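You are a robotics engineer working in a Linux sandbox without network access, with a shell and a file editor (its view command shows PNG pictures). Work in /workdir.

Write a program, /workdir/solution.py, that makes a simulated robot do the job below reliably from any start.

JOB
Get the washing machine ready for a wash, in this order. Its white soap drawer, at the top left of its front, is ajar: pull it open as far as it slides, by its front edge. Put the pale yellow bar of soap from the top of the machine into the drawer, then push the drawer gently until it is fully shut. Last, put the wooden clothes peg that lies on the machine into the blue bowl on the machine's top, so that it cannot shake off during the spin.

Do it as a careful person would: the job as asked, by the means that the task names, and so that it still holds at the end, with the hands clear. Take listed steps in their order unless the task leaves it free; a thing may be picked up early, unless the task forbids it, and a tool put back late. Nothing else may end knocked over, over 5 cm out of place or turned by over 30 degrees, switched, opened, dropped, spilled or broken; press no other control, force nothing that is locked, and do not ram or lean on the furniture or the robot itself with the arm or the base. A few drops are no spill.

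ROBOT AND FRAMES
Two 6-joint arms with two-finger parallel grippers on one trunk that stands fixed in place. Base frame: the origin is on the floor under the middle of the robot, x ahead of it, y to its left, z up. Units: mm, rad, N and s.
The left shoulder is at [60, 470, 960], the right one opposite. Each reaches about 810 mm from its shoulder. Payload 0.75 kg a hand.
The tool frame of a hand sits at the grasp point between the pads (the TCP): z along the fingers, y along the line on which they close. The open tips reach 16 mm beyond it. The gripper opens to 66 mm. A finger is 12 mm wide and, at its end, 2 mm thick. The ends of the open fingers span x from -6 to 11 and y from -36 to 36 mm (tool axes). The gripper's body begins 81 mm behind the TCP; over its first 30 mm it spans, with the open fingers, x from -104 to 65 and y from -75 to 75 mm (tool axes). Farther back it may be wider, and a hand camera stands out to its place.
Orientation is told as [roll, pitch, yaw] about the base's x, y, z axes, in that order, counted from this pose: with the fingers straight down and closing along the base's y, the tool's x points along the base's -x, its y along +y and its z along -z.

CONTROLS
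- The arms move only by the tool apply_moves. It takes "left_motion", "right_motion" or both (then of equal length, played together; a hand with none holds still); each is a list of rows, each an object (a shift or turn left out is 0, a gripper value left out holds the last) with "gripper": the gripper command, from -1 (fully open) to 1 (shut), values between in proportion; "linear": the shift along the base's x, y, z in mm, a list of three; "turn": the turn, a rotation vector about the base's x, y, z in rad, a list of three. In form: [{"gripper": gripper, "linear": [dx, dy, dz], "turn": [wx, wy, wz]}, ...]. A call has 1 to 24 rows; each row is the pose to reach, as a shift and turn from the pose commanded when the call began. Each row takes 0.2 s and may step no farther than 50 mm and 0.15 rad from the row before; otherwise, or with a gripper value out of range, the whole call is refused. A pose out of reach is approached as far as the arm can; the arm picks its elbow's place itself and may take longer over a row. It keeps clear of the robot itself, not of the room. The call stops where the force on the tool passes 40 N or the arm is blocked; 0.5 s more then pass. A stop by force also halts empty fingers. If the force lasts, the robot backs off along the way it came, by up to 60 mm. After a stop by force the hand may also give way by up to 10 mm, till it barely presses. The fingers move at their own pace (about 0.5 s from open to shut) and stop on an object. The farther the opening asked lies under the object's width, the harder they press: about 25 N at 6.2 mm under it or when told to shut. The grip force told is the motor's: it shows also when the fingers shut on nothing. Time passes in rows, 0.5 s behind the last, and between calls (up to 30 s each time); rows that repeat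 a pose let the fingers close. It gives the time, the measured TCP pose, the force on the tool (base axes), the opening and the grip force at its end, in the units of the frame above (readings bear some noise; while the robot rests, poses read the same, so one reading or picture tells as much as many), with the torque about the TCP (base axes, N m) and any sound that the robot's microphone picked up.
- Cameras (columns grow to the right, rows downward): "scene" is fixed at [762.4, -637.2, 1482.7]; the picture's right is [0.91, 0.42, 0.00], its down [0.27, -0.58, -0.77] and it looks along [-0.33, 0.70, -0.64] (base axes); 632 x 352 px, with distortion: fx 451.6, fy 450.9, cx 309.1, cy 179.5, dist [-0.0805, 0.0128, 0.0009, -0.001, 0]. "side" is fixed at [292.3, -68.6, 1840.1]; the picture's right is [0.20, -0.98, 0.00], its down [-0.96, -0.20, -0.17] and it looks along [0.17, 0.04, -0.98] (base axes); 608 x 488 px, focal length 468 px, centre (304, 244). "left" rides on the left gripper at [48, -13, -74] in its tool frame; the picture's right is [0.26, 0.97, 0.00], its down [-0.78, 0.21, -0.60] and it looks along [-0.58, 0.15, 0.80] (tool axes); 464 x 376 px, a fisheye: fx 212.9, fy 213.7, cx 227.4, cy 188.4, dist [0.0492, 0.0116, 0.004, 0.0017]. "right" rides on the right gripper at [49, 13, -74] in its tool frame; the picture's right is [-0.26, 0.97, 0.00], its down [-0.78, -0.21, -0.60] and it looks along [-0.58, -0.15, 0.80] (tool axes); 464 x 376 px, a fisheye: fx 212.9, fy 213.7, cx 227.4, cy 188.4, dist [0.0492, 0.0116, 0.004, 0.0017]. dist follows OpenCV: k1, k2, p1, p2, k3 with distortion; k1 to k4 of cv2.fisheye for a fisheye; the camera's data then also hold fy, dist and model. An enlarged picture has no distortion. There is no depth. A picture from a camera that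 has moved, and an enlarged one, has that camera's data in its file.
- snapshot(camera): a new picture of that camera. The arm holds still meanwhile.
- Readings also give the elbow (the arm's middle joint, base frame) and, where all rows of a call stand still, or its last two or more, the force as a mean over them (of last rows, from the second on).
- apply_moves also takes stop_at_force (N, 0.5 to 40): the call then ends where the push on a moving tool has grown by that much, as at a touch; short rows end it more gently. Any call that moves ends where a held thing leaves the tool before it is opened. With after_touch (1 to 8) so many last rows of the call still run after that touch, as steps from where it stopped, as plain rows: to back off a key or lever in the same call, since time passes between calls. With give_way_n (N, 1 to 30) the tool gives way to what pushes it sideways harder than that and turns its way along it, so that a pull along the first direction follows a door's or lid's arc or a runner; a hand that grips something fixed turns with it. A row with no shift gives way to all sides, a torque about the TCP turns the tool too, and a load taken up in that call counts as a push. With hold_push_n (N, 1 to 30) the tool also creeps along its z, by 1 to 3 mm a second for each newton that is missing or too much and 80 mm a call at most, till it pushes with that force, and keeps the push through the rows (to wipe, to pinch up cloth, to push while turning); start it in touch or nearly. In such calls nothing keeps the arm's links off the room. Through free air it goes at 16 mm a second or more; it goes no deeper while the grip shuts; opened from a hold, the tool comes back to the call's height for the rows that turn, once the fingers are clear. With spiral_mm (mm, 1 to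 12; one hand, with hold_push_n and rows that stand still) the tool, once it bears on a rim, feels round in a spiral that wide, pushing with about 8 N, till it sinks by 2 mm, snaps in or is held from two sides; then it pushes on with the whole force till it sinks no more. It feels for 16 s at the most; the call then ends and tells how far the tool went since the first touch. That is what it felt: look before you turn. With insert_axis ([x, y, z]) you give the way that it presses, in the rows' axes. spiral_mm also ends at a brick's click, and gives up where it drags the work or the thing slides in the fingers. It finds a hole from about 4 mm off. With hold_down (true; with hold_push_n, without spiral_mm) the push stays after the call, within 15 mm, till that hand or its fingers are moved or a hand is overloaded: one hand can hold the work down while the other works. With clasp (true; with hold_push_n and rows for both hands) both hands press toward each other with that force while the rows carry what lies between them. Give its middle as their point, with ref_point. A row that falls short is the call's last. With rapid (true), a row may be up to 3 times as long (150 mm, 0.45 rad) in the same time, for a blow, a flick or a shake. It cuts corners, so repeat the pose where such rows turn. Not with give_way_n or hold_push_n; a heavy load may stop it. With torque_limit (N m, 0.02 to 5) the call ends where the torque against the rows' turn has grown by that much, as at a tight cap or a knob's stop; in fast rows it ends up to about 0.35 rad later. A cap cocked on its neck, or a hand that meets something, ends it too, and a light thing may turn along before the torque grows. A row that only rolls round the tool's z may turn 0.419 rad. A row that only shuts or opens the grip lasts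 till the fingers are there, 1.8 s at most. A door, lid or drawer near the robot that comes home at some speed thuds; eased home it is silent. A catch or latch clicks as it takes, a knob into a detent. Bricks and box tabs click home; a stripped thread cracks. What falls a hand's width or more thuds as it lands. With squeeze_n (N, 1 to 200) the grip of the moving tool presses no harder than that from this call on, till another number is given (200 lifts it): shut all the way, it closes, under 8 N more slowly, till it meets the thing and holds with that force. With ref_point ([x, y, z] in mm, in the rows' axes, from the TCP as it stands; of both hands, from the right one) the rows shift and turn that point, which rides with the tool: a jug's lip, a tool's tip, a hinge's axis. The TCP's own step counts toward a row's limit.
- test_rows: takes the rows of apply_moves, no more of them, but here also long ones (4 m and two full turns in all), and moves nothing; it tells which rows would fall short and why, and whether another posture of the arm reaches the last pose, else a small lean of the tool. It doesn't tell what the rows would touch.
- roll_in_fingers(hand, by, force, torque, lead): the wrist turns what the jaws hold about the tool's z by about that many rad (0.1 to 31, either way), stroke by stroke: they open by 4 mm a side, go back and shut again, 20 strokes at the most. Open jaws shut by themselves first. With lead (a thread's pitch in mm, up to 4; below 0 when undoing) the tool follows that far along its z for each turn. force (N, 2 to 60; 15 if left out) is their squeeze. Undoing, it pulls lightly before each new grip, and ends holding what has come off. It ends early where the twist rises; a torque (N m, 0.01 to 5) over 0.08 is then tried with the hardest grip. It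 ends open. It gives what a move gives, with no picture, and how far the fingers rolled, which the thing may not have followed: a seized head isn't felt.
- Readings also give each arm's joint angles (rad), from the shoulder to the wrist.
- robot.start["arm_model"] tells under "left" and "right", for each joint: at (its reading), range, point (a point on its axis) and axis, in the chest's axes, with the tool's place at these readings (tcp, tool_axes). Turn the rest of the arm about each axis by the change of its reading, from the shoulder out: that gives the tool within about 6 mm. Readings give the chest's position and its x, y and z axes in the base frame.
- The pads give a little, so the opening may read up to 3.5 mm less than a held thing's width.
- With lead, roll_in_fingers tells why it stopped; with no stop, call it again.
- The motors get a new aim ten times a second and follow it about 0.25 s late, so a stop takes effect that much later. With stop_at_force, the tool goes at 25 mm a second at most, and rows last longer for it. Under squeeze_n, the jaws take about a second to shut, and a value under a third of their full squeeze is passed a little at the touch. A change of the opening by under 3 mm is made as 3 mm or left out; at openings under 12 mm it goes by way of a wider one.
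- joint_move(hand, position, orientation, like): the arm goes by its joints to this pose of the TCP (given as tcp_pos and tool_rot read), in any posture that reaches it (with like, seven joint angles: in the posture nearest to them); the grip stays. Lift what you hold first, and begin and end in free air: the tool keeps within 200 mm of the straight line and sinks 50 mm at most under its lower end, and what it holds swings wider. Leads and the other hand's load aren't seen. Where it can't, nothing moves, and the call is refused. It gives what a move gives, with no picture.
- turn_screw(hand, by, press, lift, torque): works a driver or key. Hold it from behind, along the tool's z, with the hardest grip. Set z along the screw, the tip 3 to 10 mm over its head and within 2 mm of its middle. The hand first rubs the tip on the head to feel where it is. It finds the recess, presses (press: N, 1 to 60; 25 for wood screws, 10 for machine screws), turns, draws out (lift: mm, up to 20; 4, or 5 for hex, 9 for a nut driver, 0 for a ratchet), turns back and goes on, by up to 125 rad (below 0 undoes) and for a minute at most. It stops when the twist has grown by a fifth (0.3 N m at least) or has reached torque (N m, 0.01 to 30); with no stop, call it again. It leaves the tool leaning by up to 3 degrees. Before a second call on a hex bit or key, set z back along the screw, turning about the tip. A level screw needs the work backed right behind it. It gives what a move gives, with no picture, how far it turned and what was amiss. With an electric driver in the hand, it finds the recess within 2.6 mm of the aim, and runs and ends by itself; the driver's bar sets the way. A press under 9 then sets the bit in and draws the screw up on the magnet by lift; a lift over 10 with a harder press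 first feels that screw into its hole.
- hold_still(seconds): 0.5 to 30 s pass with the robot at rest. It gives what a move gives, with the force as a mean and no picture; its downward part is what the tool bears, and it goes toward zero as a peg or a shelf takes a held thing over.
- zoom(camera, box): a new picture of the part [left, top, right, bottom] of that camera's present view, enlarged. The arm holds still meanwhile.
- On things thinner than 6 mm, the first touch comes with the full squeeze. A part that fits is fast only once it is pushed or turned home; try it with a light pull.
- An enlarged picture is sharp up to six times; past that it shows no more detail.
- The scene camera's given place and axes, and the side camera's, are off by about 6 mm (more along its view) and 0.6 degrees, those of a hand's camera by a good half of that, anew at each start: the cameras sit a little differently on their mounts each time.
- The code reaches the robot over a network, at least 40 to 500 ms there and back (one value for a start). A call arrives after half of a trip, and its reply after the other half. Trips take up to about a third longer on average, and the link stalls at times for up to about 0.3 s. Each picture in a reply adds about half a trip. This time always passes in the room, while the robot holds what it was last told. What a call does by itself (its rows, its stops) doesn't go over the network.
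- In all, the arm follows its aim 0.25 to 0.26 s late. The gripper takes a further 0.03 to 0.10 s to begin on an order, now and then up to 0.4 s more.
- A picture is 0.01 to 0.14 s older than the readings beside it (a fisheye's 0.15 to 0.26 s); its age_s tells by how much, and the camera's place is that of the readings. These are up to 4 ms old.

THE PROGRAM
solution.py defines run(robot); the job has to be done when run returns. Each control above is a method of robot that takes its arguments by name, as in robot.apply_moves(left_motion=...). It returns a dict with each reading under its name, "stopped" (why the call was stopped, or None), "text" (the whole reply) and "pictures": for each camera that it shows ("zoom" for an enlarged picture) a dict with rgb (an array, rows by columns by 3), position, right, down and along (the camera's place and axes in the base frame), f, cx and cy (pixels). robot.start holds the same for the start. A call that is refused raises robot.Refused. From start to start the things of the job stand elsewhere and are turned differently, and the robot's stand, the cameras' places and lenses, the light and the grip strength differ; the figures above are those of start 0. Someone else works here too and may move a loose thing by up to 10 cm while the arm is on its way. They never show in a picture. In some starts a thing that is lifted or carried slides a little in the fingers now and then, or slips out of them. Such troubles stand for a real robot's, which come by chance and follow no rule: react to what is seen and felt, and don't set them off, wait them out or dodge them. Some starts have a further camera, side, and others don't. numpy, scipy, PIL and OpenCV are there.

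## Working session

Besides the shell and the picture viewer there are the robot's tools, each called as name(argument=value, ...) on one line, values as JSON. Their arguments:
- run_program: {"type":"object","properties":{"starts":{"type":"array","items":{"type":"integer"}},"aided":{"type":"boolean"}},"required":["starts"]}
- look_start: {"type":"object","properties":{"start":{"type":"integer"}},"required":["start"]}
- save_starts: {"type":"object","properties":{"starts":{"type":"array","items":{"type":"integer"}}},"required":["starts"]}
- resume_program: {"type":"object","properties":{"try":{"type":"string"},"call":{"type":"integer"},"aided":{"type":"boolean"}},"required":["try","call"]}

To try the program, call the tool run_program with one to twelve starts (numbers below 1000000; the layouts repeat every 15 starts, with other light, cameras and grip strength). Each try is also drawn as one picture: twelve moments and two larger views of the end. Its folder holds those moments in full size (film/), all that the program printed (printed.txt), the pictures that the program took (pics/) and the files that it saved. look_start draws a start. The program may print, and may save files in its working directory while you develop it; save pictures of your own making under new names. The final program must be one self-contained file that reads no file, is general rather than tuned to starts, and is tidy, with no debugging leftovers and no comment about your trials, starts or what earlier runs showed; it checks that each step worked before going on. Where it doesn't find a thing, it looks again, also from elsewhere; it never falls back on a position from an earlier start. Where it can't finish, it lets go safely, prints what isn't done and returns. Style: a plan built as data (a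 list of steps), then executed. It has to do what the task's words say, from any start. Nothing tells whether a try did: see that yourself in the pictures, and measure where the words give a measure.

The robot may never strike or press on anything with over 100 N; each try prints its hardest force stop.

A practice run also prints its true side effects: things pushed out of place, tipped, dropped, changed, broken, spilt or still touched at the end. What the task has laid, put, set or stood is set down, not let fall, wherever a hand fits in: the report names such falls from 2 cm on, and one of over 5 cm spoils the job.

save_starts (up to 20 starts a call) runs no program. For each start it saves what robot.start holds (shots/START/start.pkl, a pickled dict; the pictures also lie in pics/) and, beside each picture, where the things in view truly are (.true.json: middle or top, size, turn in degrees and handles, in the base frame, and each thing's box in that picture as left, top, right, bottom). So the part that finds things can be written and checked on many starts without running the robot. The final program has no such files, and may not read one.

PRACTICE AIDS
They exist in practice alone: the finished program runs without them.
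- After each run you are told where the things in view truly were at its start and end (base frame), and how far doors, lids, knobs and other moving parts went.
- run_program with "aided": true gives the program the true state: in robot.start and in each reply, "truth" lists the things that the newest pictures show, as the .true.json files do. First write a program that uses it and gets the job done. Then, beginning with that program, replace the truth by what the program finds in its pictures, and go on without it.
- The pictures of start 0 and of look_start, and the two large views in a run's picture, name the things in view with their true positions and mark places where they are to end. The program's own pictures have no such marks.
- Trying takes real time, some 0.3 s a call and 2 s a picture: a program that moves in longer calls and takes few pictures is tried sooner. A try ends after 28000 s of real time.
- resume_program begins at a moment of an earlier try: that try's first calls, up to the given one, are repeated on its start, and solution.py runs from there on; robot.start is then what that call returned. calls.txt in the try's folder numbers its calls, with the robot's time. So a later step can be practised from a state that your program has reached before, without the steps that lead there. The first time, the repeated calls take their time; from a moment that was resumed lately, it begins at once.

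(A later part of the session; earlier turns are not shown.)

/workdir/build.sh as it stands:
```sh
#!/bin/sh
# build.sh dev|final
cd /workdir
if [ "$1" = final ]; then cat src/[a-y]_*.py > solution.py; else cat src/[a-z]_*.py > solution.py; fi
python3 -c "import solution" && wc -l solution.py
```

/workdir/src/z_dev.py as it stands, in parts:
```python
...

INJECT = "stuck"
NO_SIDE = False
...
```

run_program(starts=[81,84,90], aided=true)

```text
start 81: the program ran to its end; ended at 145 s after 70 calls; force stops 0; side effects: none; picture: runs/030_start81/film.png
truly, at the start (base frame, mm): washing machine soap drawer middle [507.0, 106.0, 770.0], slid to 40.0 (shut 0.0, open 200.0); home-made soap bar middle [501.0, 123.0, 867.0], turned -146.0 degrees; clothes peg middle [538.0, 38.0, 855.0], turned 19.0 degrees; bowl middle [591.0, -140.0, 877.0], turned 125.0 degrees; washing machine program dial middle [456.0, -75.0, 776.0], turned to -0.0 degrees (shut 0.0, open 315.0); washing machine power button middle [464.0, -230.0, 760.0], slid to -0.0 (shut 0.0, open 2.0)
truly, at the end (base frame, mm): washing machine soap drawer middle [347.0, 106.0, 770.0], slid to 200.0 (shut 0.0, open 200.0); home-made soap bar middle [516.0, 173.0, 867.0], turned -112.0 degrees; clothes peg middle [538.0, 38.0, 855.0], turned 19.0 degrees; bowl middle [591.0, -140.0, 877.0], turned 125.0 degrees; clay cup middle [581.0, -540.0, 915.0], turned 43.0 degrees; washing machine start button middle [464.0, -335.0, 760.0], slid to -0.0 (shut 0.0, open 2.0)
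truly, parts that move: washing machine soap drawer slides from 0 (shut) to 200 (open) mm: 40 at the start, 40 to 200 on the way, 200 at the end; washing machine program dial turns from 0 (shut) to 315 (open) degrees: -0 at the start, -0 to -0 on the way, -0 at the end; washing machine power button slides from 0 (shut) to 2 (open) mm: -0 at the start, -0 to -0 on the way, -0 at the end; washing machine start button slides from 0 (shut) to 2 (open) mm: -0 at the start, -0 to -0 on the way, -0 at the end; iron heat dial turns from 0 (shut) to 270 (open) degrees: 0 at the start, 0 to 0 on the way, 0 at the end
done: find the machine and the things on it
done: pull the soap drawer fully open
put the soap into the drawer: injected
put the soap into the drawer: injected
put the soap into the drawer: injected
put the soap into the drawer: injected
put the soap into the drawer: injected
put the soap into the drawer: injected
put the soap into the drawer: injected
NOT done: put the soap into the drawer
NOT done: push the drawer shut
NOT done: put the peg into the bowl

start 84: the program ran to its end; ended at 253 s after 112 calls; force stops 1, the hardest at 40 N; side effects: none; picture: runs/030_start84/film.png
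truly, at the start (base frame, mm): washing machine soap drawer middle [507.0, 6.0, 770.0], slid to 40.0 (shut 0.0, open 200.0); home-made soap bar middle [535.0, -112.0, 867.0], turned -6.0 degrees; clothes peg middle [611.0, -220.0, 855.0], turned -130.0 degrees; bowl middle [594.0, -392.0, 877.0], turned -174.0 degrees; washing machine program dial middle [456.0, -175.0, 776.0], turned to -0.0 degrees (shut 0.0, open 315.0); washing machine power button middle [464.0, -330.0, 760.0], slid to -0.0 (shut 0.0, open 2.0)
truly, at the end (base frame, mm): washing machine soap drawer middle [547.0, 6.0, 770.0], slid to -0.0 (shut 0.0, open 200.0); home-made soap bar middle [561.0, 48.0, 758.0], turned 90.0 degrees; clothes peg middle [543.0, -256.0, 855.0], turned -158.0 degrees; bowl middle [594.0, -392.0, 877.0], turned -174.0 degrees; washing machine power button middle [464.0, -330.0, 760.0], slid to -0.0 (shut 0.0, open 2.0); washing machine start button middle [464.0, -435.0, 760.0], slid to -0.0 (shut 0.0, open 2.0)
truly, parts that move: washing machine soap drawer slides from 0 (shut) to 200 (open) mm: 40 at the start, 0 to 200 on the way, -0 at the end; washing machine program dial turns from 0 (shut) to 315 (open) degrees: -0 at the start, -0 to -0 on the way, -0 at the end; washing machine power button slides from 0 (shut) to 2 (open) mm: -0 at the start, -0 to -0 on the way, -0 at the end; washing machine start button slides from 0 (shut) to 2 (open) mm: -0 at the start, -0 to -0 on the way, -0 at the end; washing machine door turns from 0 (shut) to 130 (open) degrees: 0 at the start, 0 to 0 on the way, 0 at the end; iron heat dial turns from 0 (shut) to 270 (open) degrees: 0 at the start, 0 to 0 on the way, 0 at the end; kettle lid turns from 0 (shut) to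 82 (open) degrees: -0 at the start, -0 to -0 on the way, -0 at the end; kettle switch turns from 0 (shut) to 14 (open) degrees: 0 at the start, 0 to 0 on the way, 0 at the end
done: find the machine and the things on it
done: pull the soap drawer fully open
done: put the soap into the drawer
done: push the drawer shut
put the peg into the bowl: injected
put the peg into the bowl: injected
put the peg into the bowl: injected
put the peg into the bowl: injected
put the peg into the bowl: injected
put the peg into the bowl: injected
put the peg into the bowl: injected
NOT done: put the peg into the bowl

start 90: the program ran to its end; ended at 333 s after 149 calls; force stops 0; side effects: none; picture: runs/030_start90/film.png
truly, at the start (base frame, mm): washing machine soap drawer middle [557.0, 56.0, 770.0], slid to 40.0 (shut 0.0, open 200.0); home-made soap bar middle [643.0, 101.0, 867.0], turned -54.0 degrees; clothes peg middle [569.0, -83.0, 855.0], turned 77.0 degrees; bowl middle [694.0, -84.0, 877.0], turned -35.0 degrees; washing machine program dial middle [506.0, -125.0, 776.0], turned to -0.0 degrees (shut 0.0, open 315.0); washing machine power button middle [514.0, -280.0, 760.0], slid to -0.0 (shut 0.0, open 2.0)
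truly, at the end (base frame, mm): washing machine soap drawer middle [597.0, 56.0, 770.0], slid to -0.0 (shut 0.0, open 200.0); home-made soap bar middle [609.0, 95.0, 758.0], turned 90.0 degrees; clothes peg middle [561.0, 64.0, 855.0], turned 23.0 degrees; bowl middle [694.0, -84.0, 877.0], turned -35.0 degrees
truly, parts that move: washing machine soap drawer slides from 0 (shut) to 200 (open) mm: 40 at the start, -0 to 200 on the way, -0 at the end; washing machine program dial turns from 0 (shut) to 315 (open) degrees: -0 at the start, -0 to -0 on the way, -0 at the end; washing machine power button slides from 0 (shut) to 2 (open) mm: -0 at the start, -0 to -0 on the way, -0 at the end; iron heat dial turns from 0 (shut) to 270 (open) degrees: 0 at the start, 0 to 0 on the way, 0 at the end; washing machine door turns from 0 (shut) to 130 (open) degrees: 0 at the start, 0 to 0 on the way, 0 at the end; washing machine start button slides from 0 (shut) to 2 (open) mm: -0 at the start, -0 to -0 on the way, -0 at the end
done: find the machine and the things on it
done: pull the soap drawer fully open
done: put the soap into the drawer
done: push the drawer shut
put the peg into the bowl: injected
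put the peg into the bowl: injected
put the peg into the bowl: injected
put the peg into the bowl: injected
put the peg into the bowl: injected
put the peg into the bowl: injected
put the peg into the bowl: injected
NOT done: put the peg into the bowl
```

```bash
cd /workdir; sed -i 's/^INJECT = "stuck"/INJECT = None/' src/z_dev.py; ./build.sh final; grep -n "SPY\|pickle\|open(\|truth" solution.py; md5sum solution.py
```

```text
1594 solution.py
7085d006fbf76c6d21d88cdac25fe858  solution.py
```

run_program(starts=[210,211,212,213,214,215,216,217,218,219,220,221])

```text
start 210: the program ran to its end; ended at 278 s after 135 calls; force stops 0; side effects: none; picture: runs/031_start210/film.png
truly, at the start (base frame, mm): washing machine soap drawer middle [557.0, 56.0, 770.0], slid to 40.0 (shut 0.0, open 200.0); home-made soap bar middle [643.0, 101.0, 867.0], turned -54.0 degrees; clothes peg middle [569.0, -83.0, 855.0], turned 77.0 degrees; bowl middle [694.0, -84.0, 877.0], turned -35.0 degrees; washing machine program dial middle [506.0, -125.0, 776.0], turned to -0.0 degrees (shut 0.0, open 315.0)
truly, at the end (base frame, mm): washing machine soap drawer middle [597.0, 56.0, 770.0], slid to 0.0 (shut 0.0, open 200.0); home-made soap bar middle [610.0, 96.0, 758.0], turned 90.0 degrees; clothes peg middle [699.0, -79.0, 865.0], turned 32.0 degrees; bowl middle [693.0, -83.0, 877.0], turned -34.0 degrees
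truly, parts that move: washing machine soap drawer slides from 0 (shut) to 200 (open) mm: 40 at the start, -0 to 200 on the way, 0 at the end; washing machine program dial turns from 0 (shut) to 315 (open) degrees: -0 at the start, -0 to -0 on the way, -0 at the end; washing machine power button slides from 0 (shut) to 2 (open) mm: -0 at the start, -0 to -0 on the way, -0 at the end; iron heat dial turns from 0 (shut) to 270 (open) degrees: 0 at the start, 0 to 0 on the way, 0 at the end; washing machine door turns from 0 (shut) to 130 (open) degrees: 0 at the start, 0 to 0 on the way, 0 at the end; washing machine start button slides from 0 (shut) to 2 (open) mm: -0 at the start, -0 to -0 on the way, -0 at the end
done: find the machine and the things on it
done: pull the soap drawer fully open
put the soap into the drawer: the soap slipped out of the fingers
done: put the soap into the drawer
done: push the drawer shut
done: put the peg into the bowl

start 211: the program ran to its end; ended at 305 s after 143 calls; force stops 0; side effects: none; picture: runs/031_start211/film.png
truly, at the start (base frame, mm): washing machine soap drawer middle [461.0, 44.0, 770.0], slid to 40.0 (shut 0.0, open 200.0); home-made soap bar middle [580.0, 98.0, 867.0], turned -37.0 degrees; clothes peg middle [586.0, 176.0, 855.0], turned 124.0 degrees; bowl middle [649.0, -17.0, 877.0], turned 53.0 degrees; washing machine program dial middle [552.0, -120.0, 776.0], turned to -0.0 degrees (shut 0.0, open 315.0)
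truly, at the end (base frame, mm): washing machine soap drawer middle [489.0, 73.0, 770.0], slid to -0.0 (shut 0.0, open 200.0); home-made soap bar middle [466.0, 114.0, 758.0], turned -46.0 degrees; clothes peg middle [654.0, -13.0, 865.0], turned -142.0 degrees; bowl middle [649.0, -18.0, 877.0], turned 53.0 degrees
truly, parts that move: washing machine soap drawer slides from 0 (shut) to 200 (open) mm: 40 at the start, -0 to 200 on the way, -0 at the end; washing machine program dial turns from 0 (shut) to 315 (open) degrees: -0 at the start, -0 to -0 on the way, -0 at the end; washing machine power button slides from 0 (shut) to 2 (open) mm: -0 at the start, -0 to -0 on the way, -0 at the end; iron heat dial turns from 0 (shut) to 270 (open) degrees: 0 at the start, 0 to 0 on the way, 0 at the end; washing machine door turns from 0 (shut) to 130 (open) degrees: 0 at the start, 0 to 0 on the way, 0 at the end; washing machine start button slides from 0 (shut) to 2 (open) mm: -0 at the start, -0 to -0 on the way, -0 at the end
done: find the machine and the things on it
done: pull the soap drawer fully open
done: put the soap into the drawer
done: push the drawer shut
done: put the peg into the bowl

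start 212: the program ran to its end; ended at 190 s after 98 calls; force stops 0; side effects: none; picture: runs/031_start212/film.png
truly, at the start (base frame, mm): washing machine soap drawer middle [507.0, 106.0, 770.0], slid to 40.0 (shut 0.0, open 200.0); home-made soap bar middle [597.0, 79.0, 867.0], turned 131.0 degrees; clothes peg middle [597.0, -86.0, 855.0], turned 28.0 degrees; bowl middle [578.0, -241.0, 877.0], turned -16.0 degrees; washing machine program dial middle [456.0, -75.0, 776.0], turned to -0.0 degrees (shut 0.0, open 315.0); washing machine power button middle [464.0, -230.0, 760.0], slid to -0.0 (shut 0.0, open 2.0)
truly, at the end (base frame, mm): washing machine soap drawer middle [547.0, 106.0, 770.0], slid to 0.0 (shut 0.0, open 200.0); home-made soap bar middle [561.0, 148.0, 758.0], turned -90.0 degrees; clothes peg middle [575.0, -247.0, 865.0], turned 25.0 degrees; bowl middle [579.0, -241.0, 877.0], turned -16.0 degrees; clay cup middle [581.0, -540.0, 915.0], turned 43.0 degrees; washing machine start button middle [464.0, -335.0, 760.0], slid to -0.0 (shut 0.0, open 2.0)
truly, parts that move: washing machine soap drawer slides from 0 (shut) to 200 (open) mm: 40 at the start, 0 to 200 on the way, 0 at the end; washing machine program dial turns from 0 (shut) to 315 (open) degrees: -0 at the start, -0 to -0 on the way, -0 at the end; washing machine power button slides from 0 (shut) to 2 (open) mm: -0 at the start, -0 to -0 on the way, -0 at the end; washing machine start button slides from 0 (shut) to 2 (open) mm: -0 at the start, -0 to -0 on the way, -0 at the end; washing machine door turns from 0 (shut) to 130 (open) degrees: 0 at the start, 0 to 0 on the way, 0 at the end; iron heat dial turns from 0 (shut) to 270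 (open) degrees: 0 at the start, 0 to 0 on the way, 0 at the end; kettle switch turns from 0 (shut) to 14 (open) degrees: 0 at the start, 0 to 0 on the way, 0 at the end; kettle lid turns from 0 (shut) to 82 (open) degrees: -0 at the start, -0 to -0 on the way, -0 at the end
done: find the machine and the things on it
done: pull the soap drawer fully open
done: put the soap into the drawer
done: push the drawer shut
done: put the peg into the bowl

start 213: the program ran to its end; ended at 199 s after 93 calls; force stops 0; side effects: none; picture: runs/031_start213/film.png
truly, at the start (base frame, mm): washing machine soap drawer middle [507.0, 56.0, 770.0], slid to 40.0 (shut 0.0, open 200.0); home-made soap bar middle [579.0, 87.0, 867.0], turned 23.0 degrees; clothes peg middle [508.0, -80.0, 855.0], turned -6.0 degrees; bowl middle [617.0, -312.0, 877.0], turned -174.0 degrees; washing machine program dial middle [456.0, -125.0, 776.0], turned to -0.0 degrees (shut 0.0, open 315.0); washing machine power button middle [464.0, -280.0, 760.0], slid to -0.0 (shut 0.0, open 2.0)
truly, at the end (base frame, mm): washing machine soap drawer middle [547.0, 56.0, 770.0], slid to 0.0 (shut 0.0, open 200.0); home-made soap bar middle [578.0, 95.0, 758.0], turned 91.0 degrees; clothes peg middle [615.0, -314.0, 865.0], turned 15.0 degrees; bowl middle [618.0, -312.0, 877.0], turned -174.0 degrees; washing machine start button middle [464.0, -385.0, 760.0], slid to -0.0 (shut 0.0, open 2.0); washing machine power button middle [464.0, -280.0, 760.0], slid to -0.0 (shut 0.0, open 2.0); clay cup middle [581.0, -590.0, 915.0], turned 43.0 degrees
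truly, parts that move: washing machine soap drawer slides from 0 (shut) to 200 (open) mm: 40 at the start, 0 to 200 on the way, 0 at the end; washing machine program dial turns from 0 (shut) to 315 (open) degrees: -0 at the start, -0 to -0 on the way, -0 at the end; washing machine power button slides from 0 (shut) to 2 (open) mm: -0 at the start, -0 to -0 on the way, -0 at the end; washing machine start button slides from 0 (shut) to 2 (open) mm: -0 at the start, -0 to -0 on the way, -0 at the end; iron heat dial turns from 0 (shut) to 270 (open) degrees: 0 at the start, 0 to 0 on the way, 0 at the end; washing machine door turns from 0 (shut) to 130 (open) degrees: 0 at the start, 0 to 0 on the way, 0 at the end; kettle switch turns from 0 (shut) to 14 (open) degrees: 0 at the start, 0 to 0 on the way, 0 at the end; kettle lid turns from 0 (shut) to 82 (open) degrees: -0 at the start, -0 to -0 on the way, -0 at the end
done: find the machine and the things on it
done: pull the soap drawer fully open
done: put the soap into the drawer
done: push the drawer shut
done: put the peg into the bowl

start 214: the program ran to its end; ended at 255 s after 134 calls; force stops 0; side effects: none; picture: runs/031_start214/film.png
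truly, at the start (base frame, mm): washing machine soap drawer middle [507.0, 156.0, 770.0], slid to 40.0 (shut 0.0, open 200.0); home-made soap bar middle [645.0, 119.0, 867.0], turned -41.0 degrees; clothes peg middle [521.0, 85.0, 855.0], turned 140.0 degrees; bowl middle [587.0, -114.0, 877.0], turned -146.0 degrees; washing machine program dial middle [456.0, -25.0, 776.0], turned to -0.0 degrees (shut 0.0, open 315.0); washing machine power button middle [464.0, -180.0, 760.0], slid to -0.0 (shut 0.0, open 2.0); washing machine start button middle [464.0, -285.0, 760.0], slid to -0.0 (shut 0.0, open 2.0)
truly, at the end (base frame, mm): washing machine soap drawer middle [547.0, 156.0, 770.0], slid to 0.1 (shut 0.0, open 200.0); home-made soap bar middle [562.0, 199.0, 758.0], turned 91.0 degrees; clothes peg middle [585.0, -114.0, 865.0], turned -140.0 degrees; bowl middle [587.0, -114.0, 877.0], turned -147.0 degrees; clay cup middle [581.0, -490.0, 915.0], turned 43.0 degrees; washing machine start button middle [464.0, -285.0, 760.0], slid to -0.0 (shut 0.0, open 2.0)
truly, parts that move: washing machine soap drawer slides from 0 (shut) to 200 (open) mm: 40 at the start, 0.1 to 200 on the way, 0.1 at the end; washing machine program dial turns from 0 (shut) to 315 (open) degrees: -0 at the start, -0 to -0 on the way, -0 at the end; washing machine power button slides from 0 (shut) to 2 (open) mm: -0 at the start, -0 to -0 on the way, -0 at the end; washing machine start button slides from 0 (shut) to 2 (open) mm: -0 at the start, -0 to -0 on the way, -0 at the end; washing machine door turns from 0 (shut) to 130 (open) degrees: 0 at the start, 0 to 0 on the way, 0 at the end; iron heat dial turns from 0 (shut) to 270 (open) degrees: 0 at the start, 0 to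 0 on the way, 0 at the end
done: find the machine and the things on it
done: pull the soap drawer fully open
done: put the soap into the drawer
done: push the drawer shut
done: put the peg into the bowl

start 215: the program ran to its end; ended at 250 s after 116 calls; force stops 0; side effects: none; picture: runs/031_start215/film.png
truly, at the start (base frame, mm): washing machine soap drawer middle [507.0, 56.0, 770.0], slid to 40.0 (shut 0.0, open 200.0); home-made soap bar middle [629.0, -51.0, 867.0], turned 7.0 degrees; clothes peg middle [521.0, -71.0, 855.0], turned -178.0 degrees; bowl middle [558.0, -264.0, 877.0], turned 63.0 degrees; washing machine program dial middle [456.0, -125.0, 776.0], turned to -0.0 degrees (shut 0.0, open 315.0); washing machine start button middle [464.0, -385.0, 760.0], slid to -0.0 (shut 0.0, open 2.0)
truly, at the end (base frame, mm): washing machine soap drawer middle [547.0, 56.0, 770.0], slid to -0.0 (shut 0.0, open 200.0); home-made soap bar middle [578.0, 98.0, 758.0], turned 90.0 degrees; clothes peg middle [554.0, -263.0, 865.0], turned -157.0 degrees; bowl middle [558.0, -264.0, 877.0], turned 63.0 degrees; washing machine start button middle [464.0, -385.0, 760.0], slid to -0.0 (shut 0.0, open 2.0); washing machine power button middle [464.0, -280.0, 760.0], slid to -0.0 (shut 0.0, open 2.0); clay cup middle [581.0, -590.0, 915.0], turned 43.0 degrees
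truly, parts that move: washing machine soap drawer slides from 0 (shut) to 200 (open) mm: 40 at the start, -0 to 200 on the way, -0 at the end; washing machine program dial turns from 0 (shut) to 315 (open) degrees: -0 at the start, -0 to -0 on the way, -0 at the end; washing machine start button slides from 0 (shut) to 2 (open) mm: -0 at the start, -0 to -0 on the way, -0 at the end; washing machine power button slides from 0 (shut) to 2 (open) mm: -0 at the start, -0 to -0 on the way, -0 at the end; washing machine door turns from 0 (shut) to 130 (open) degrees: 0 at the start, 0 to 0 on the way, 0 at the end; iron heat dial turns from 0 (shut) to 270 (open) degrees: 0 at the start, 0 to 0 on the way, 0 at the end; kettle switch turns from 0 (shut) to 14 (open) degrees: 0 at the start, 0 to 0 on the way, 0 at the end
done: find the machine and the things on it
done: pull the soap drawer fully open
done: put the soap into the drawer
done: push the drawer shut
done: put the peg into the bowl

start 216: the program ran to its end; ended at 193 s after 100 calls; force stops 0; side effects: none; picture: runs/031_start216/film.png
truly, at the start (base frame, mm): washing machine soap drawer middle [507.0, 106.0, 770.0], slid to 40.0 (shut 0.0, open 200.0); home-made soap bar middle [501.0, 123.0, 867.0], turned -146.0 degrees; clothes peg middle [538.0, 38.0, 855.0], turned 19.0 degrees; bowl middle [591.0, -140.0, 877.0], turned 125.0 degrees; washing machine program dial middle [456.0, -75.0, 776.0], turned to -0.0 degrees (shut 0.0, open 315.0); washing machine power button middle [464.0, -230.0, 760.0], slid to -0.0 (shut 0.0, open 2.0)
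truly, at the end (base frame, mm): washing machine soap drawer middle [547.0, 106.0, 770.0], slid to -0.0 (shut 0.0, open 200.0); home-made soap bar middle [560.0, 148.0, 758.0], turned 89.0 degrees; clothes peg middle [593.0, -137.0, 865.0], turned 32.0 degrees; bowl middle [591.0, -140.0, 877.0], turned 125.0 degrees; clay cup middle [581.0, -540.0, 915.0], turned 43.0 degrees; washing machine start button middle [464.0, -335.0, 760.0], slid to -0.0 (shut 0.0, open 2.0)
truly, parts that move: washing machine soap drawer slides from 0 (shut) to 200 (open) mm: 40 at the start, -0 to 200 on the way, -0 at the end; washing machine program dial turns from 0 (shut) to 315 (open) degrees: -0 at the start, -0 to -0 on the way, -0 at the end; washing machine power button slides from 0 (shut) to 2 (open) mm: -0 at the start, -0 to -0 on the way, -0 at the end; washing machine start button slides from 0 (shut) to 2 (open) mm: -0 at the start, -0 to -0 on the way, -0 at the end; iron heat dial turns from 0 (shut) to 270 (open) degrees: 0 at the start, 0 to 0 on the way, 0 at the end; washing machine door turns from 0 (shut) to 130 (open) degrees: 0 at the start, 0 to 0 on the way, 0 at the end
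done: find the machine and the things on it
done: pull the soap drawer fully open
done: put the soap into the drawer
done: push the drawer shut
done: put the peg into the bowl

start 217: the program ran to its end; ended at 218 s after 110 calls; force stops 0; side effects: none; picture: runs/031_start217/film.png
truly, at the start (base frame, mm): washing machine soap drawer middle [507.0, 56.0, 770.0], slid to 40.0 (shut 0.0, open 200.0); home-made soap bar middle [684.0, 93.0, 867.0], turned -44.0 degrees; clothes peg middle [509.0, -70.0, 855.0], turned -140.0 degrees; bowl middle [626.0, -281.0, 877.0], turned 118.0 degrees; washing machine program dial middle [456.0, -125.0, 776.0], turned to -0.0 degrees (shut 0.0, open 315.0); washing machine power button middle [464.0, -280.0, 760.0], slid to -0.0 (shut 0.0, open 2.0)
truly, at the end (base frame, mm): washing machine soap drawer middle [547.0, 56.0, 770.0], slid to 0.0 (shut 0.0, open 200.0); home-made soap bar middle [560.0, 97.0, 758.0], turned -91.0 degrees; clothes peg middle [619.0, -285.0, 865.0], turned -161.0 degrees; bowl middle [626.0, -281.0, 877.0], turned 118.0 degrees; washing machine start button middle [464.0, -385.0, 760.0], slid to -0.0 (shut 0.0, open 2.0); washing machine power button middle [464.0, -280.0, 760.0], slid to -0.0 (shut 0.0, open 2.0); clay cup middle [581.0, -589.0, 915.0], turned 43.0 degrees
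truly, parts that move: washing machine soap drawer slides from 0 (shut) to 200 (open) mm: 40 at the start, -0 to 200 on the way, 0 at the end; washing machine program dial turns from 0 (shut) to 315 (open) degrees: -0 at the start, -0 to -0 on the way, -0 at the end; washing machine power button slides from 0 (shut) to 2 (open) mm: -0 at the start, -0 to -0 on the way, -0 at the end; washing machine start button slides from 0 (shut) to 2 (open) mm: -0 at the start, -0 to -0 on the way, -0 at the end; washing machine door turns from 0 (shut) to 130 (open) degrees: 0 at the start, 0 to 0 on the way, 0 at the end; iron heat dial turns from 0 (shut) to 270 (open) degrees: 0 at the start, 0 to 0 on the way, 0 at the end; kettle switch turns from 0 (shut) to 14 (open) degrees: 0 at the start, 0 to 0 on the way, 0 at the end; kettle lid turns from 0 (shut) to 82 (open) degrees: -0 at the start, -0 to -0 on the way, -0 at the end
done: find the machine and the things on it
done: pull the soap drawer fully open
done: put the soap into the drawer
done: push the drawer shut
done: put the peg into the bowl

start 218: the program ran to its end; ended at 196 s after 95 calls; force stops 0; side effects: none; picture: runs/031_start218/film.png
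truly, at the start (base frame, mm): washing machine soap drawer middle [507.0, 56.0, 770.0], slid to 40.0 (shut 0.0, open 200.0); home-made soap bar middle [498.0, 20.0, 867.0], turned -148.0 degrees; clothes peg middle [518.0, -147.0, 855.0], turned 179.0 degrees; bowl middle [715.0, -141.0, 877.0], turned 43.0 degrees; washing machine program dial middle [456.0, -125.0, 776.0], turned to -0.0 degrees (shut 0.0, open 315.0)
truly, at the end (base frame, mm): washing machine soap drawer middle [547.0, 56.0, 770.0], slid to -0.0 (shut 0.0, open 200.0); home-made soap bar middle [577.0, 97.0, 758.0], turned -88.0 degrees; clothes peg middle [722.0, -138.0, 865.0], turned -152.0 degrees; bowl middle [718.0, -141.0, 877.0], turned 42.0 degrees; washing machine start button middle [464.0, -385.0, 760.0], slid to -0.0 (shut 0.0, open 2.0); clay cup middle [581.0, -590.0, 915.0], turned 43.0 degrees; washing machine power button middle [464.0, -280.0, 760.0], slid to -0.0 (shut 0.0, open 2.0)
truly, parts that move: washing machine soap drawer slides from 0 (shut) to 200 (open) mm: 40 at the start, 0 to 200 on the way, -0 at the end; washing machine program dial turns from 0 (shut) to 315 (open) degrees: -0 at the start, -0 to -0 on the way, -0 at the end; washing machine start button slides from 0 (shut) to 2 (open) mm: -0 at the start, -0 to -0 on the way, -0 at the end; washing machine power button slides from 0 (shut) to 2 (open) mm: -0 at the start, -0 to -0 on the way, -0 at the end; washing machine door turns from 0 (shut) to 130 (open) degrees: 0 at the start, 0 to 0 on the way, 0 at the end; iron heat dial turns from 0 (shut) to 270 (open) degrees: 0 at the start, 0 to 0 on the way, 0 at the end
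done: find the machine and the things on it
done: pull the soap drawer fully open
done: put the soap into the drawer
done: push the drawer shut
done: put the peg into the bowl

start 219: the program ran to its end; ended at 205 s after 101 calls; force stops 3, the hardest at 40 N; side effects: none; picture: runs/031_start219/film.png
truly, at the start (base frame, mm): washing machine soap drawer middle [507.0, 6.0, 770.0], slid to 40.0 (shut 0.0, open 200.0); home-made soap bar middle [535.0, -112.0, 867.0], turned -6.0 degrees; clothes peg middle [611.0, -220.0, 855.0], turned -130.0 degrees; bowl middle [594.0, -392.0, 877.0], turned -174.0 degrees; washing machine program dial middle [456.0, -175.0, 776.0], turned to -0.0 degrees (shut 0.0, open 315.0); washing machine power button middle [464.0, -330.0, 760.0], slid to -0.0 (shut 0.0, open 2.0); washing machine start button middle [464.0, -435.0, 760.0], slid to -0.0 (shut 0.0, open 2.0)
truly, at the end (base frame, mm): washing machine soap drawer middle [547.0, 6.0, 770.0], slid to 0.0 (shut 0.0, open 200.0); home-made soap bar middle [559.0, 53.0, 758.0], turned -90.0 degrees; clothes peg middle [595.0, -390.0, 865.0], turned -171.0 degrees; bowl middle [594.0, -392.0, 877.0], turned -174.0 degrees; washing machine power button middle [464.0, -330.0, 760.0], slid to -0.0 (shut 0.0, open 2.0); washing machine start button middle [464.0, -435.0, 760.0], slid to -0.0 (shut 0.0, open 2.0)
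truly, parts that move: washing machine soap drawer slides from 0 (shut) to 200 (open) mm: 40 at the start, 0 to 200 on the way, 0 at the end; washing machine program dial turns from 0 (shut) to 315 (open) degrees: -0 at the start, -0 to -0 on the way, -0 at the end; washing machine power button slides from 0 (shut) to 2 (open) mm: -0 at the start, -0 to -0 on the way, -0 at the end; washing machine start button slides from 0 (shut) to 2 (open) mm: -0 at the start, -0 to -0 on the way, -0 at the end; washing machine door turns from 0 (shut) to 130 (open) degrees: 0 at the start, 0 to 0 on the way, 0 at the end; iron heat dial turns from 0 (shut) to 270 (open) degrees: 0 at the start, 0 to 0 on the way, 0 at the end; kettle switch turns from 0 (shut) to 14 (open) degrees: 0 at the start, 0 to 0 on the way, 0 at the end; kettle lid turns from 0 (shut) to 82 (open) degrees: -0 at the start, -0 to -0 on the way, -0 at the end
done: find the machine and the things on it
done: pull the soap drawer fully open
done: put the soap into the drawer
done: push the drawer shut
done: put the peg into the bowl

start 220: the program ran to its end; ended at 241 s after 116 calls; force stops 0; side effects: none; picture: runs/031_start220/film.png
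truly, at the start (base frame, mm): washing machine soap drawer middle [507.0, 56.0, 770.0], slid to 40.0 (shut 0.0, open 200.0); home-made soap bar middle [591.0, -102.0, 867.0], turned 23.0 degrees; clothes peg middle [477.0, -119.0, 855.0], turned 96.0 degrees; bowl middle [586.0, -340.0, 877.0], turned -158.0 degrees; washing machine program dial middle [456.0, -125.0, 776.0], turned to -0.0 degrees (shut 0.0, open 315.0)
truly, at the end (base frame, mm): washing machine soap drawer middle [547.0, 56.0, 770.0], slid to 0.0 (shut 0.0, open 200.0); home-made soap bar middle [559.0, 97.0, 758.0], turned 90.0 degrees; clothes peg middle [578.0, -340.0, 865.0], turned 14.0 degrees; bowl middle [586.0, -340.0, 877.0], turned -159.0 degrees; washing machine start button middle [464.0, -385.0, 760.0], slid to -0.0 (shut 0.0, open 2.0); washing machine power button middle [464.0, -280.0, 760.0], slid to -0.0 (shut 0.0, open 2.0)
truly, parts that move: washing machine soap drawer slides from 0 (shut) to 200 (open) mm: 40 at the start, 0 to 200 on the way, 0 at the end; washing machine program dial turns from 0 (shut) to 315 (open) degrees: -0 at the start, -0 to -0 on the way, -0 at the end; washing machine start button slides from 0 (shut) to 2 (open) mm: -0 at the start, -0 to -0 on the way, -0 at the end; washing machine power button slides from 0 (shut) to 2 (open) mm: -0 at the start, -0 to -0 on the way, -0 at the end; iron heat dial turns from 0 (shut) to 270 (open) degrees: 0 at the start, 0 to 0 on the way, 0 at the end; washing machine door turns from 0 (shut) to 130 (open) degrees: 0 at the start, 0 to 0 on the way, 0 at the end; kettle switch turns from 0 (shut) to 14 (open) degrees: 0 at the start, 0 to 0 on the way, 0 at the end
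done: find the machine and the things on it
done: pull the soap drawer fully open
done: put the soap into the drawer
done: push the drawer shut
done: put the peg into the bowl

start 221: the program ran to its end; ended at 222 s after 110 calls; force stops 0; side effects: none; picture: runs/031_start221/film.png
truly, at the start (base frame, mm): washing machine soap drawer middle [557.0, 56.0, 770.0], slid to 40.0 (shut 0.0, open 200.0); home-made soap bar middle [592.0, -58.0, 867.0], turned -54.0 degrees; clothes peg middle [632.0, -167.0, 855.0], turned -176.0 degrees; bowl middle [685.0, -366.0, 877.0], turned -109.0 degrees; washing machine program dial middle [506.0, -125.0, 776.0], turned to -0.0 degrees (shut 0.0, open 315.0)
truly, at the end (base frame, mm): washing machine soap drawer middle [597.0, 56.0, 770.0], slid to 0.0 (shut 0.0, open 200.0); home-made soap bar middle [608.0, 95.0, 758.0], turned 89.0 degrees; clothes peg middle [686.0, -368.0, 865.0], turned -170.0 degrees; bowl middle [685.0, -366.0, 877.0], turned -109.0 degrees
truly, parts that move: washing machine soap drawer slides from 0 (shut) to 200 (open) mm: 40 at the start, -0 to 200 on the way, 0 at the end; washing machine program dial turns from 0 (shut) to 315 (open) degrees: -0 at the start, -0 to -0 on the way, -0 at the end; washing machine power button slides from 0 (shut) to 2 (open) mm: -0 at the start, -0 to -0 on the way, -0 at the end; washing machine door turns from 0 (shut) to 130 (open) degrees: 0 at the start, 0 to 0 on the way, 0 at the end; washing machine start button slides from 0 (shut) to 2 (open) mm: -0 at the start, -0 to -0 on the way, -0 at the end; iron heat dial turns from 0 (shut) to 270 (open) degrees: 0 at the start, 0 to 0 on the way, 0 at the end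; kettle switch turns from 0 (shut) to 14 (open) degrees: 0 at the start, 0 to 0 on the way, 0 at the end; kettle lid turns from 0 (shut) to 82 (open) degrees: -0 at the start, -0 to -0 on the way, -0 at the end
done: find the machine and the things on it
done: pull the soap drawer fully open
done: put the soap into the drawer
done: push the drawer shut
done: put the peg into the bowl
```

View /workdir/runs/031_start219/film.png

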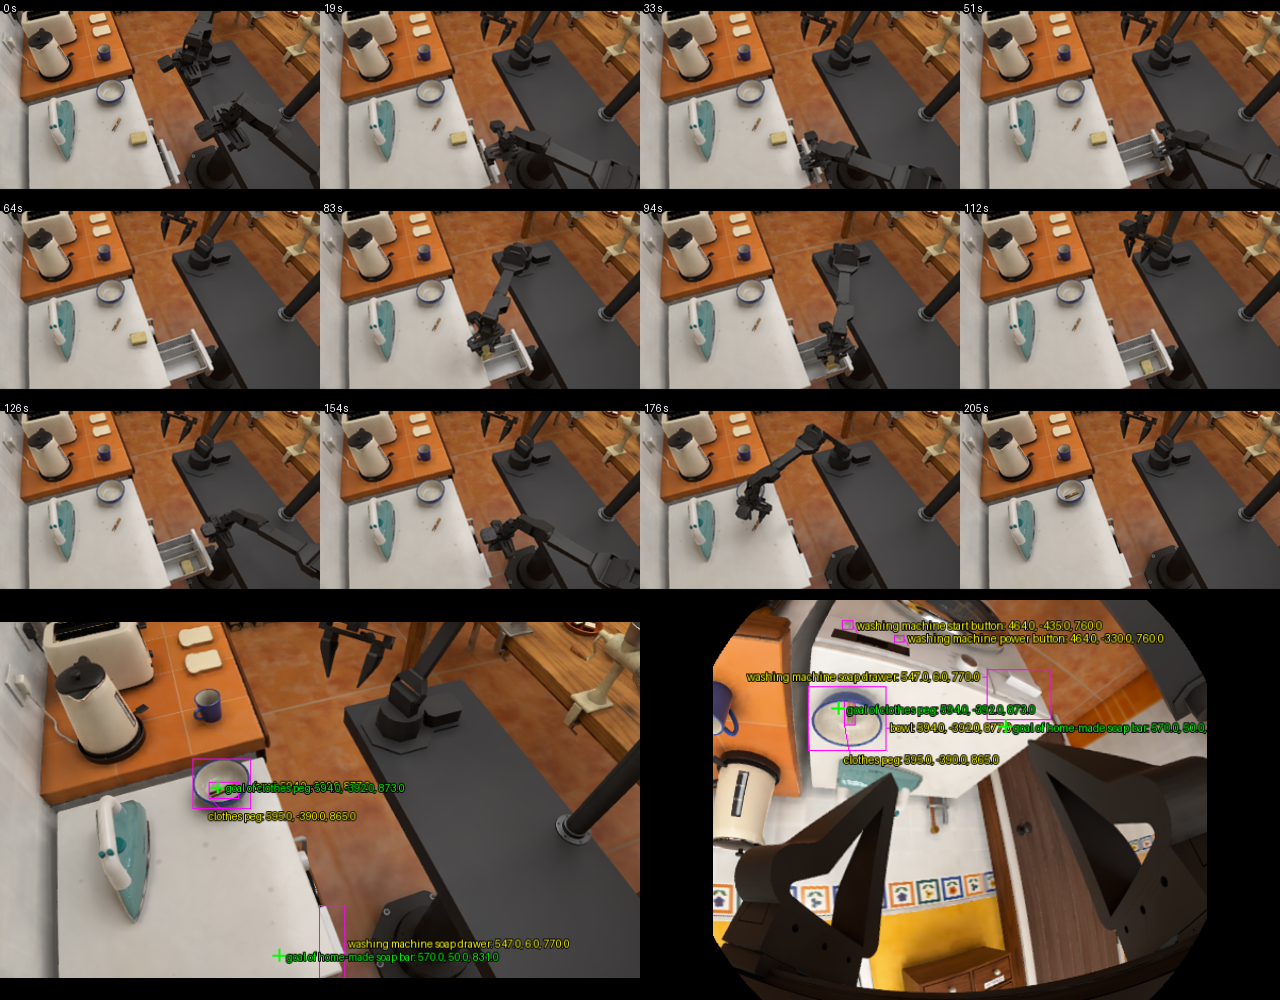

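```bash
cd /workdir; ls runs/031_start219; grep -n -i "stop" runs/031_start219/calls.txt | cut -c1-260; sed -n 1,200p runs/031_start219/calls.txt | cut -c1-110 | awk 'NR>8 && NR<40'
```

```text
calls.txt
film
film.png
pics
printed.txt
solution.py
9 22.0 s apply_moves
10 23.9 s apply_moves
11 24.1 s snapshot
12 25.7 s apply_moves
13 27.4 s apply_moves
14 29.1 s apply_moves
15 33.4 s apply_moves
16 34.7 s apply_moves
17 39.0 s apply_moves
18 40.5 s apply_moves
19 42.0 s apply_moves
20 43.5 s apply_moves
21 45.0 s apply_moves
22 46.6 s apply_moves
23 48.1 s apply_moves
24 49.6 s apply_moves
25 51.0 s apply_moves
26 52.9 s apply_moves
27 54.2 s apply_moves
28 56.5 s apply_moves
29 56.7 s snapshot
30 63.5 s apply_moves
31 67.5 s apply_moves
32 67.6 s snapshot
33 70.0 s apply_moves
34 70.2 s snapshot
35 72.4 s apply_moves
36 74.1 s apply_moves
37 75.3 s apply_moves
38 77.0 s apply_moves
39 77.2 s snapshot
```

```bash
cd /workdir; for f in runs/0{21,22,23,24,25,26,28,29,30}_*/dev.txt; do s=$(echo $f | sed 's/.*start\([0-9]*\).*/\1/'); grep -A1 "force on the tool passed" $f | grep -v "^--" | sed 's/stopped in row//; s/the force on the tool passed.*//; s/  */ /g' | paste - - | cut -c1-170 | sed "s|^|L$((s%15)) $(echo $f | cut -d/ -f2) |"; done | sort | head -60
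```

```text
L0 021_start0 [125 t270] STOP 15 (right hand): 	[126 t272] STOP 2 (right hand): 
L0 021_start0 [128 t274] travel right [ 153.8 -262.6 955.8] y0.54 l0.81 r0.00 miss [-0.2 -0. 4.5] span 587	[130 t276] STOP 3 (right hand): 
L0 021_start0 [131 t277] STOP 2 (right hand): 	[133 t280] glide r [ 153.2 -266.3 947.9] miss [ 0.2 -0. 3.3] F [7.7 5.9 1.1]
L0 021_start0 [88 t183] STOP 5 (left hand): 	[88 t183] glide l [ -2.9 -107. 824. ] miss [11. 3.7 5.8] T F [-4.9 7.3 0.8]
L0 028_start60 [92 t193] STOP 3 (left hand): 	[92 t193] glide l [ -2.9 -107. 824. ] miss [13. 3.4 7.2] T F [-5.3 7.7 -0.1]
L1 021_start1 [102 t219] STOP 3 (right hand): 	[102 t219] glide r [ -14.3 -107. 818.5] miss [ 6.7 -2.3 -1.1] T F [ 0.2 -0.9 0.2]
L1 021_start1 [103 t221] STOP 4 (right hand): 	[103 t221] glide r [ -11.3 -107. 818.5] miss [ 9.9 -2.4 -0.4] T F [-1.9 -2.2 2.4]
L1 021_start1 [104 t222] STOP 4 (right hand): 	[104 t222] glide r [ -7.1 -107. 821.2] miss [14.1 -2.5 2.6] T F [-1.5 -2.7 0.4]
L1 021_start1 [105 t224] STOP 5 (right hand): 	[105 t224] glide r [ -2.9 -107. 824. ] miss [18.2 -2.7 5.7] T F [-1.3 -2.2 2.4]
L1 021_start1 [106 t226] STOP 6 (right hand): 	[106 t226] glide r [ 1.2 -107. 826.8] miss [22.3 -2.8 8.8] T F [-2. -2.6 2.9]
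L1 021_start1 [107 t228] STOP 7 (right hand): 	[107 t228] glide r [ 5.2 -107. 829.8] miss [26.3 -2.8 12. ] T F [-2.1 -3.2 2.8]
L1 021_start1 [108 t230] STOP 6 (right hand): 	[108 t230] glide r [ 9.1 -107. 832.9] miss [30.3 -3. 15.5] T F [-2.7 -2.1 2.6]
L1 021_start1 [109 t232] STOP 7 (right hand): 	[109 t232] glide r [ 13. -107. 836.1] miss [34.2 -3.2 18.9] T F [-3.7 -3.6 4. ]
L1 021_start1 [110 t235] STOP 6 (right hand): 	[110 t235] glide r [ 16.8 -107. 839.3] miss [38. -3.2 22.3] T F [-2.5 -4.7 2.7]
L1 021_start1 [111 t237] STOP 8 (right hand): 	[111 t237] glide r [ 20.5 -107. 842.7] miss [42. -3.5 25.8] T F [-4. -4.5 3.1]
L1 021_start1 [112 t239] STOP 8 (right hand): 	[112 t239] glide r [ 24.1 -107. 846.1] miss [45.7 -3.7 29.5] T F [-4.2 -5.5 3.6]
L1 021_start1 [113 t242] STOP 9 (right hand): 	[113 t242] glide r [ 27.6 -107. 849.7] miss [49.3 -3.8 33.2] T F [-2.6 -4.5 2.9]
L1 021_start1 [114 t245] STOP 9 (right hand): 	[114 t245] glide r [ 31.1 -107. 853.3] miss [53. -4. 37.2] T F [-3.8 -5.5 2.6]
L1 021_start1 [118 t254] STOP 4 (right hand): 	[118 t254] glide r [ -14.3 -107. 818.5] miss [6.9 1.5 3.6] T F [-1.3 -1.5 3. ]
L1 021_start1 [119 t256] STOP 4 (right hand): 	[119 t256] glide r [ -11.3 -107. 818.5] miss [9.8 1.2 3.9] T F [0.9 3.9 3.2]
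L1 021_start1 [120 t258] STOP 6 (right hand): 	[120 t258] glide r [ -7.1 -107. 821.2] miss [14.1 1. 7. ] T F [-1.2 -2.3 1.3]
L1 021_start1 [121 t260] STOP 6 (right hand): 	[121 t260] glide r [ -2.9 -107. 824. ] miss [18.3 1.2 9.9] T F [-0.7 -2.6 2.3]
L1 021_start1 [122 t262] STOP 5 (right hand): 	[122 t262] glide r [ 1.2 -107. 826.8] miss [22.4 1. 13.1] T F [-1.1 -1.1 2.7]
L1 021_start1 [123 t264] STOP 7 (right hand): 	[123 t264] glide r [ 5.2 -107. 829.8] miss [26.4 0.9 16.4] T F [-1.6 -1.6 4.1]
L1 021_start1 [124 t266] STOP 8 (right hand): 	[124 t266] glide r [ 9.1 -107. 832.9] miss [30.2 0.7 20.1] T F [-3.7 -5.1 1.3]
L1 021_start1 [125 t269] STOP 9 (right hand): 	[125 t269] glide r [ 13. -107. 836.1] miss [34.1 0.6 23.5] T F [-2.5 -3.2 4. ]
L1 021_start1 [126 t272] STOP 9 (right hand): 	[126 t272] glide r [ 16.8 -107. 839.3] miss [38.1 0.4 26.9] T F [-3.3 -4.4 4.5]
L1 021_start1 [127 t274] STOP 9 (right hand): 	[127 t274] glide r [ 20.5 -107. 842.7] miss [42. 0.2 30.4] T F [-3.8 -5.4 4.6]
L1 021_start1 [128 t277] STOP 8 (right hand): 	[128 t277] glide r [ 24.1 -107. 846.1] miss [45.7 -0.1 34.2] T F [-2.5 -3.4 3.5]
L1 021_start1 [129 t279] STOP 9 (right hand): 	[129 t279] glide r [ 27.6 -107. 849.7] miss [49.2 -0.2 37.9] T F [-2.2 -4.1 4.5]
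L1 021_start1 [130 t282] STOP 8 (right hand): 	[130 t282] glide r [ 31.1 -107. 853.3] miss [53. -0.2 41.5] T F [-3.2 -5. 3.1]
L1 021_start1 [147 t312] STOP 4 (right hand): 	[147 t312] glide r [ -14.3 -107. 818.5] miss [6.5 1.4 0.6] T F [1.7 1. 1. ]
L1 021_start1 [148 t314] STOP 4 (right hand): 	[148 t314] glide r [ -11.3 -107. 818.5] miss [9.1 1.3 0.9] T F [ 0.6 -0.1 3.8]
L1 021_start1 [149 t316] STOP 5 (right hand): 	[149 t316] glide r [ -7.1 -107. 821.2] miss [13.8 1.2 3.9] T F [-2. -1.3 1.8]
L1 021_start1 [150 t318] STOP 5 (right hand): 	[150 t318] glide r [ -2.9 -107. 824. ] miss [17.9 1.1 6.9] T F [-0.8 -1.7 2.8]
L1 021_start1 [151 t319] STOP 5 (right hand): 	[151 t319] glide r [ 1.2 -107. 826.8] miss [22. 0.9 10. ] T F [-1.3 -3.3 2.9]
L1 021_start1 [152 t322] STOP 7 (right hand): 	[152 t322] glide r [ 5.2 -107. 829.8] miss [25.9 0.7 13.4] T F [-2.9 -3.3 2.8]
L1 021_start1 [153 t324] STOP 6 (right hand): 	[153 t324] glide r [ 9.1 -107. 832.9] miss [30. 0.6 16.7] T F [-1.7 -2. 2.5]
L1 021_start1 [154 t326] STOP 7 (right hand): 	[154 t326] glide r [ 13. -107. 836.1] miss [33.8 0.6 20. ] T F [-1.7 -2.7 2.8]
L1 021_start1 [155 t329] STOP 9 (right hand): 	[155 t329] glide r [ 16.8 -107. 839.3] miss [37.6 0.3 23.7] T F [-4.2 -6.1 2.4]
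L1 021_start1 [156 t331] STOP 9 (right hand): 	[156 t331] glide r [ 20.5 -107. 842.7] miss [41.7 0.6 28. ] T F [-3.7 -3.7 3.9]
L1 021_start1 [157 t334] STOP 7 (right hand): 	[157 t334] glide r [ 24.1 -107. 846.1] miss [45.3 0.5 31.6] T F [-2. -2.5 2.8]
L1 021_start1 [158 t336] STOP 9 (right hand): 	[158 t336] glide r [ 27.6 -107. 849.7] miss [49. 0.2 35.5] T F [-3. -3.1 4.8]
L1 021_start1 [159 t339] STOP 9 (right hand): 	[159 t339] glide r [ 31.1 -107. 853.3] miss [52.6 0.1 39.4] T F [-3.7 -4.1 3.1]
L1 021_start1 [163 t348] STOP 4 (right hand): 	[163 t348] glide r [ -14.3 -107. 818.5] miss [6.3 0.3 2.6] T F [2.1 4.9 3.5]
L1 021_start1 [164 t350] STOP 4 (right hand): 	[164 t350] glide r [ -11.3 -107. 818.5] miss [ 9.4 -0. 3. ] T F [-1.9 -2.1 1.2]
L1 021_start1 [165 t352] STOP 5 (right hand): 	[165 t352] glide r [ -7.1 -107. 821.2] miss [13.6 -0.2 6.1] T F [-1.7 0.2 1.2]
L1 021_start1 [166 t354] STOP 6 (right hand): 	[166 t354] glide r [ -2.9 -107. 824. ] miss [17.8 0. 9.1] T F [-1.2 -1.5 1.3]
L1 021_start1 [167 t356] STOP 7 (right hand): 	[167 t356] glide r [ 1.2 -107. 826.8] miss [21.9 -0.1 12.3] T F [-1.9 -2.8 3.1]
L1 021_start1 [168 t358] STOP 6 (right hand): 	[168 t358] glide r [ 5.2 -107. 829.8] miss [26. -0.2 15.4] T F [-1.4 -2.5 2.4]
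L1 021_start1 [169 t360] STOP 7 (right hand): 	[169 t360] glide r [ 9.1 -107. 832.9] miss [30. -0.4 18.8] T F [-1.8 -2. 2.8]
L1 021_start1 [170 t363] STOP 8 (right hand): 	[170 t363] glide r [ 13. -107. 836.1] miss [33.9 -0.7 22.4] T F [-3. -3.7 4.2]
L1 021_start1 [171 t365] STOP 8 (right hand): 	[171 t365] glide r [ 16.8 -107. 839.3] miss [37.7 -0.8 25.8] T F [-3. -4.1 3.8]
L1 021_start1 [172 t368] STOP 9 (right hand): 	[172 t368] glide r [ 20.5 -107. 842.7] miss [41.7 -1. 29.1] T F [-3.4 -5.6 3.5]
L1 021_start1 [173 t370] STOP 7 (right hand): 	[173 t370] glide r [ 24.1 -107. 846.1] miss [45.5 -1.2 32.8] T F [-1.8 -3.4 2.8]
L1 021_start1 [174 t373] STOP 9 (right hand): 	[174 t373] glide r [ 27.6 -107. 849.7] miss [49.1 -1.3 36.5] T F [-3. -2.5 3.2]
L1 021_start1 [175 t375] STOP 9 (right hand): 	[175 t375] glide r [ 31.1 -107. 853.3] miss [52.5 -1.3 40.7] T F [-3.1 -2.2 3.8]
L1 021_start1 [192 t406] STOP 2 (right hand): 	[192 t406] glide r [ -14.3 -107. 818.5] miss [ 6.4 -0.9 -2.4] T F [-1.3 -0.8 1.7]
L1 021_start1 [193 t408] STOP 4 (right hand): 	[193 t408] glide r [ -11.3 -107. 818.5] miss [ 9. -1.2 -2.2] T F [1.6 3.1 4.4]
L1 021_start1 [194 t409] STOP 5 (right hand): 	[194 t409] glide r [ -7.1 -107. 821.2] miss [13.4 -1.3 0.9] T F [-2.8 -3.2 1.8]
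```

```bash
cd /workdir; for f in runs/0{23,24,25,26,28,29,30}_*/dev.txt; do s=$(echo $f | sed 's/.*start\([0-9]*\).*/\1/'); grep -A1 "force on the tool passed" $f | grep -v "^--" | sed 's/stopped in row//; s/the force on the tool passed.*\(click\).*/click/; s/the force on the tool passed.*//; s/  */ /g; s/\[[0-9]* t[0-9]*\]//; s/ F .*//' | tr '\n' ' ' | cut -c1-260 | sed "s|^|L$((s%15)) $(echo $f | cut -d/ -f2) |"; done | sort | head -30
```

```text
L0 028_start60  STOP 3 (left hand):   glide l [ -2.9 -107. 824. ] miss [13. 3.4 7.2] T 
L1 023_start46  STOP 4 (right hand):   glide r [-202.8 -71.6 819. ] miss [-10.4 0.2 -3.3] T 
L1 024_start46  STOP 4 (right hand):   glide r [-202.8 -71.6 819. ] miss [-10.9 1.1 -3.1] T 
L1 028_start61  STOP 4 (right hand):   glide r [-206.8 -66.8 819.3] miss [-14.2 1.3 -3. ] T 
L1 029_start76  STOP 4 (right hand):   glide r [-202.8 -71.6 819. ] miss [-10.3 0.3 -3.9] T 
L12 028_start72  STOP 4 (right hand):   glide r [-202.8 -73.9 818.3] miss [-12.1 0.1 -4.2] T 
L12 029_start72  STOP 3 (right hand):   glide r [ -11.1 -106.7 817. ] miss [2.7 2.2 0.5] T 
L14 028_start74  STOP 3 (right hand):   glide r [ -10.3 -105.9 817.9] miss [ 2.4 -0.7 0.4] T 
L14 029_start89  STOP 4 (right hand):   glide r [ -9.6 -107. 818.5] miss [ 2.1 0.9 -0. ] T 
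L8 026_start53  STOP 5 (right hand):   travel right [-179.6 -526.3 1164.7] y0.74 l0.60 r0.00 miss [1.4 0.6 2.9] span 404 
L9 023_start54  STOP 12 (right hand):   STOP 4 (right hand):   travel right [-110.7 -62.9 862.2] y-1.56 l-0.13 r0.02 miss [2.1 1.3 5.1] span 585 
L9 028_start69  STOP 14 (right hand):   STOP 3 (right hand):   STOP 3 (right hand):   travel right [-110.6 -63.8 863.9] y-1.55 l-0.15 r0.05 miss [ 1. -1.1 1.2] span 579 
L9 030_start84  STOP 5 (left hand): click  glide l [ -2.9 -107. 824. ] miss [14.2 5.8 7.9] T 
```

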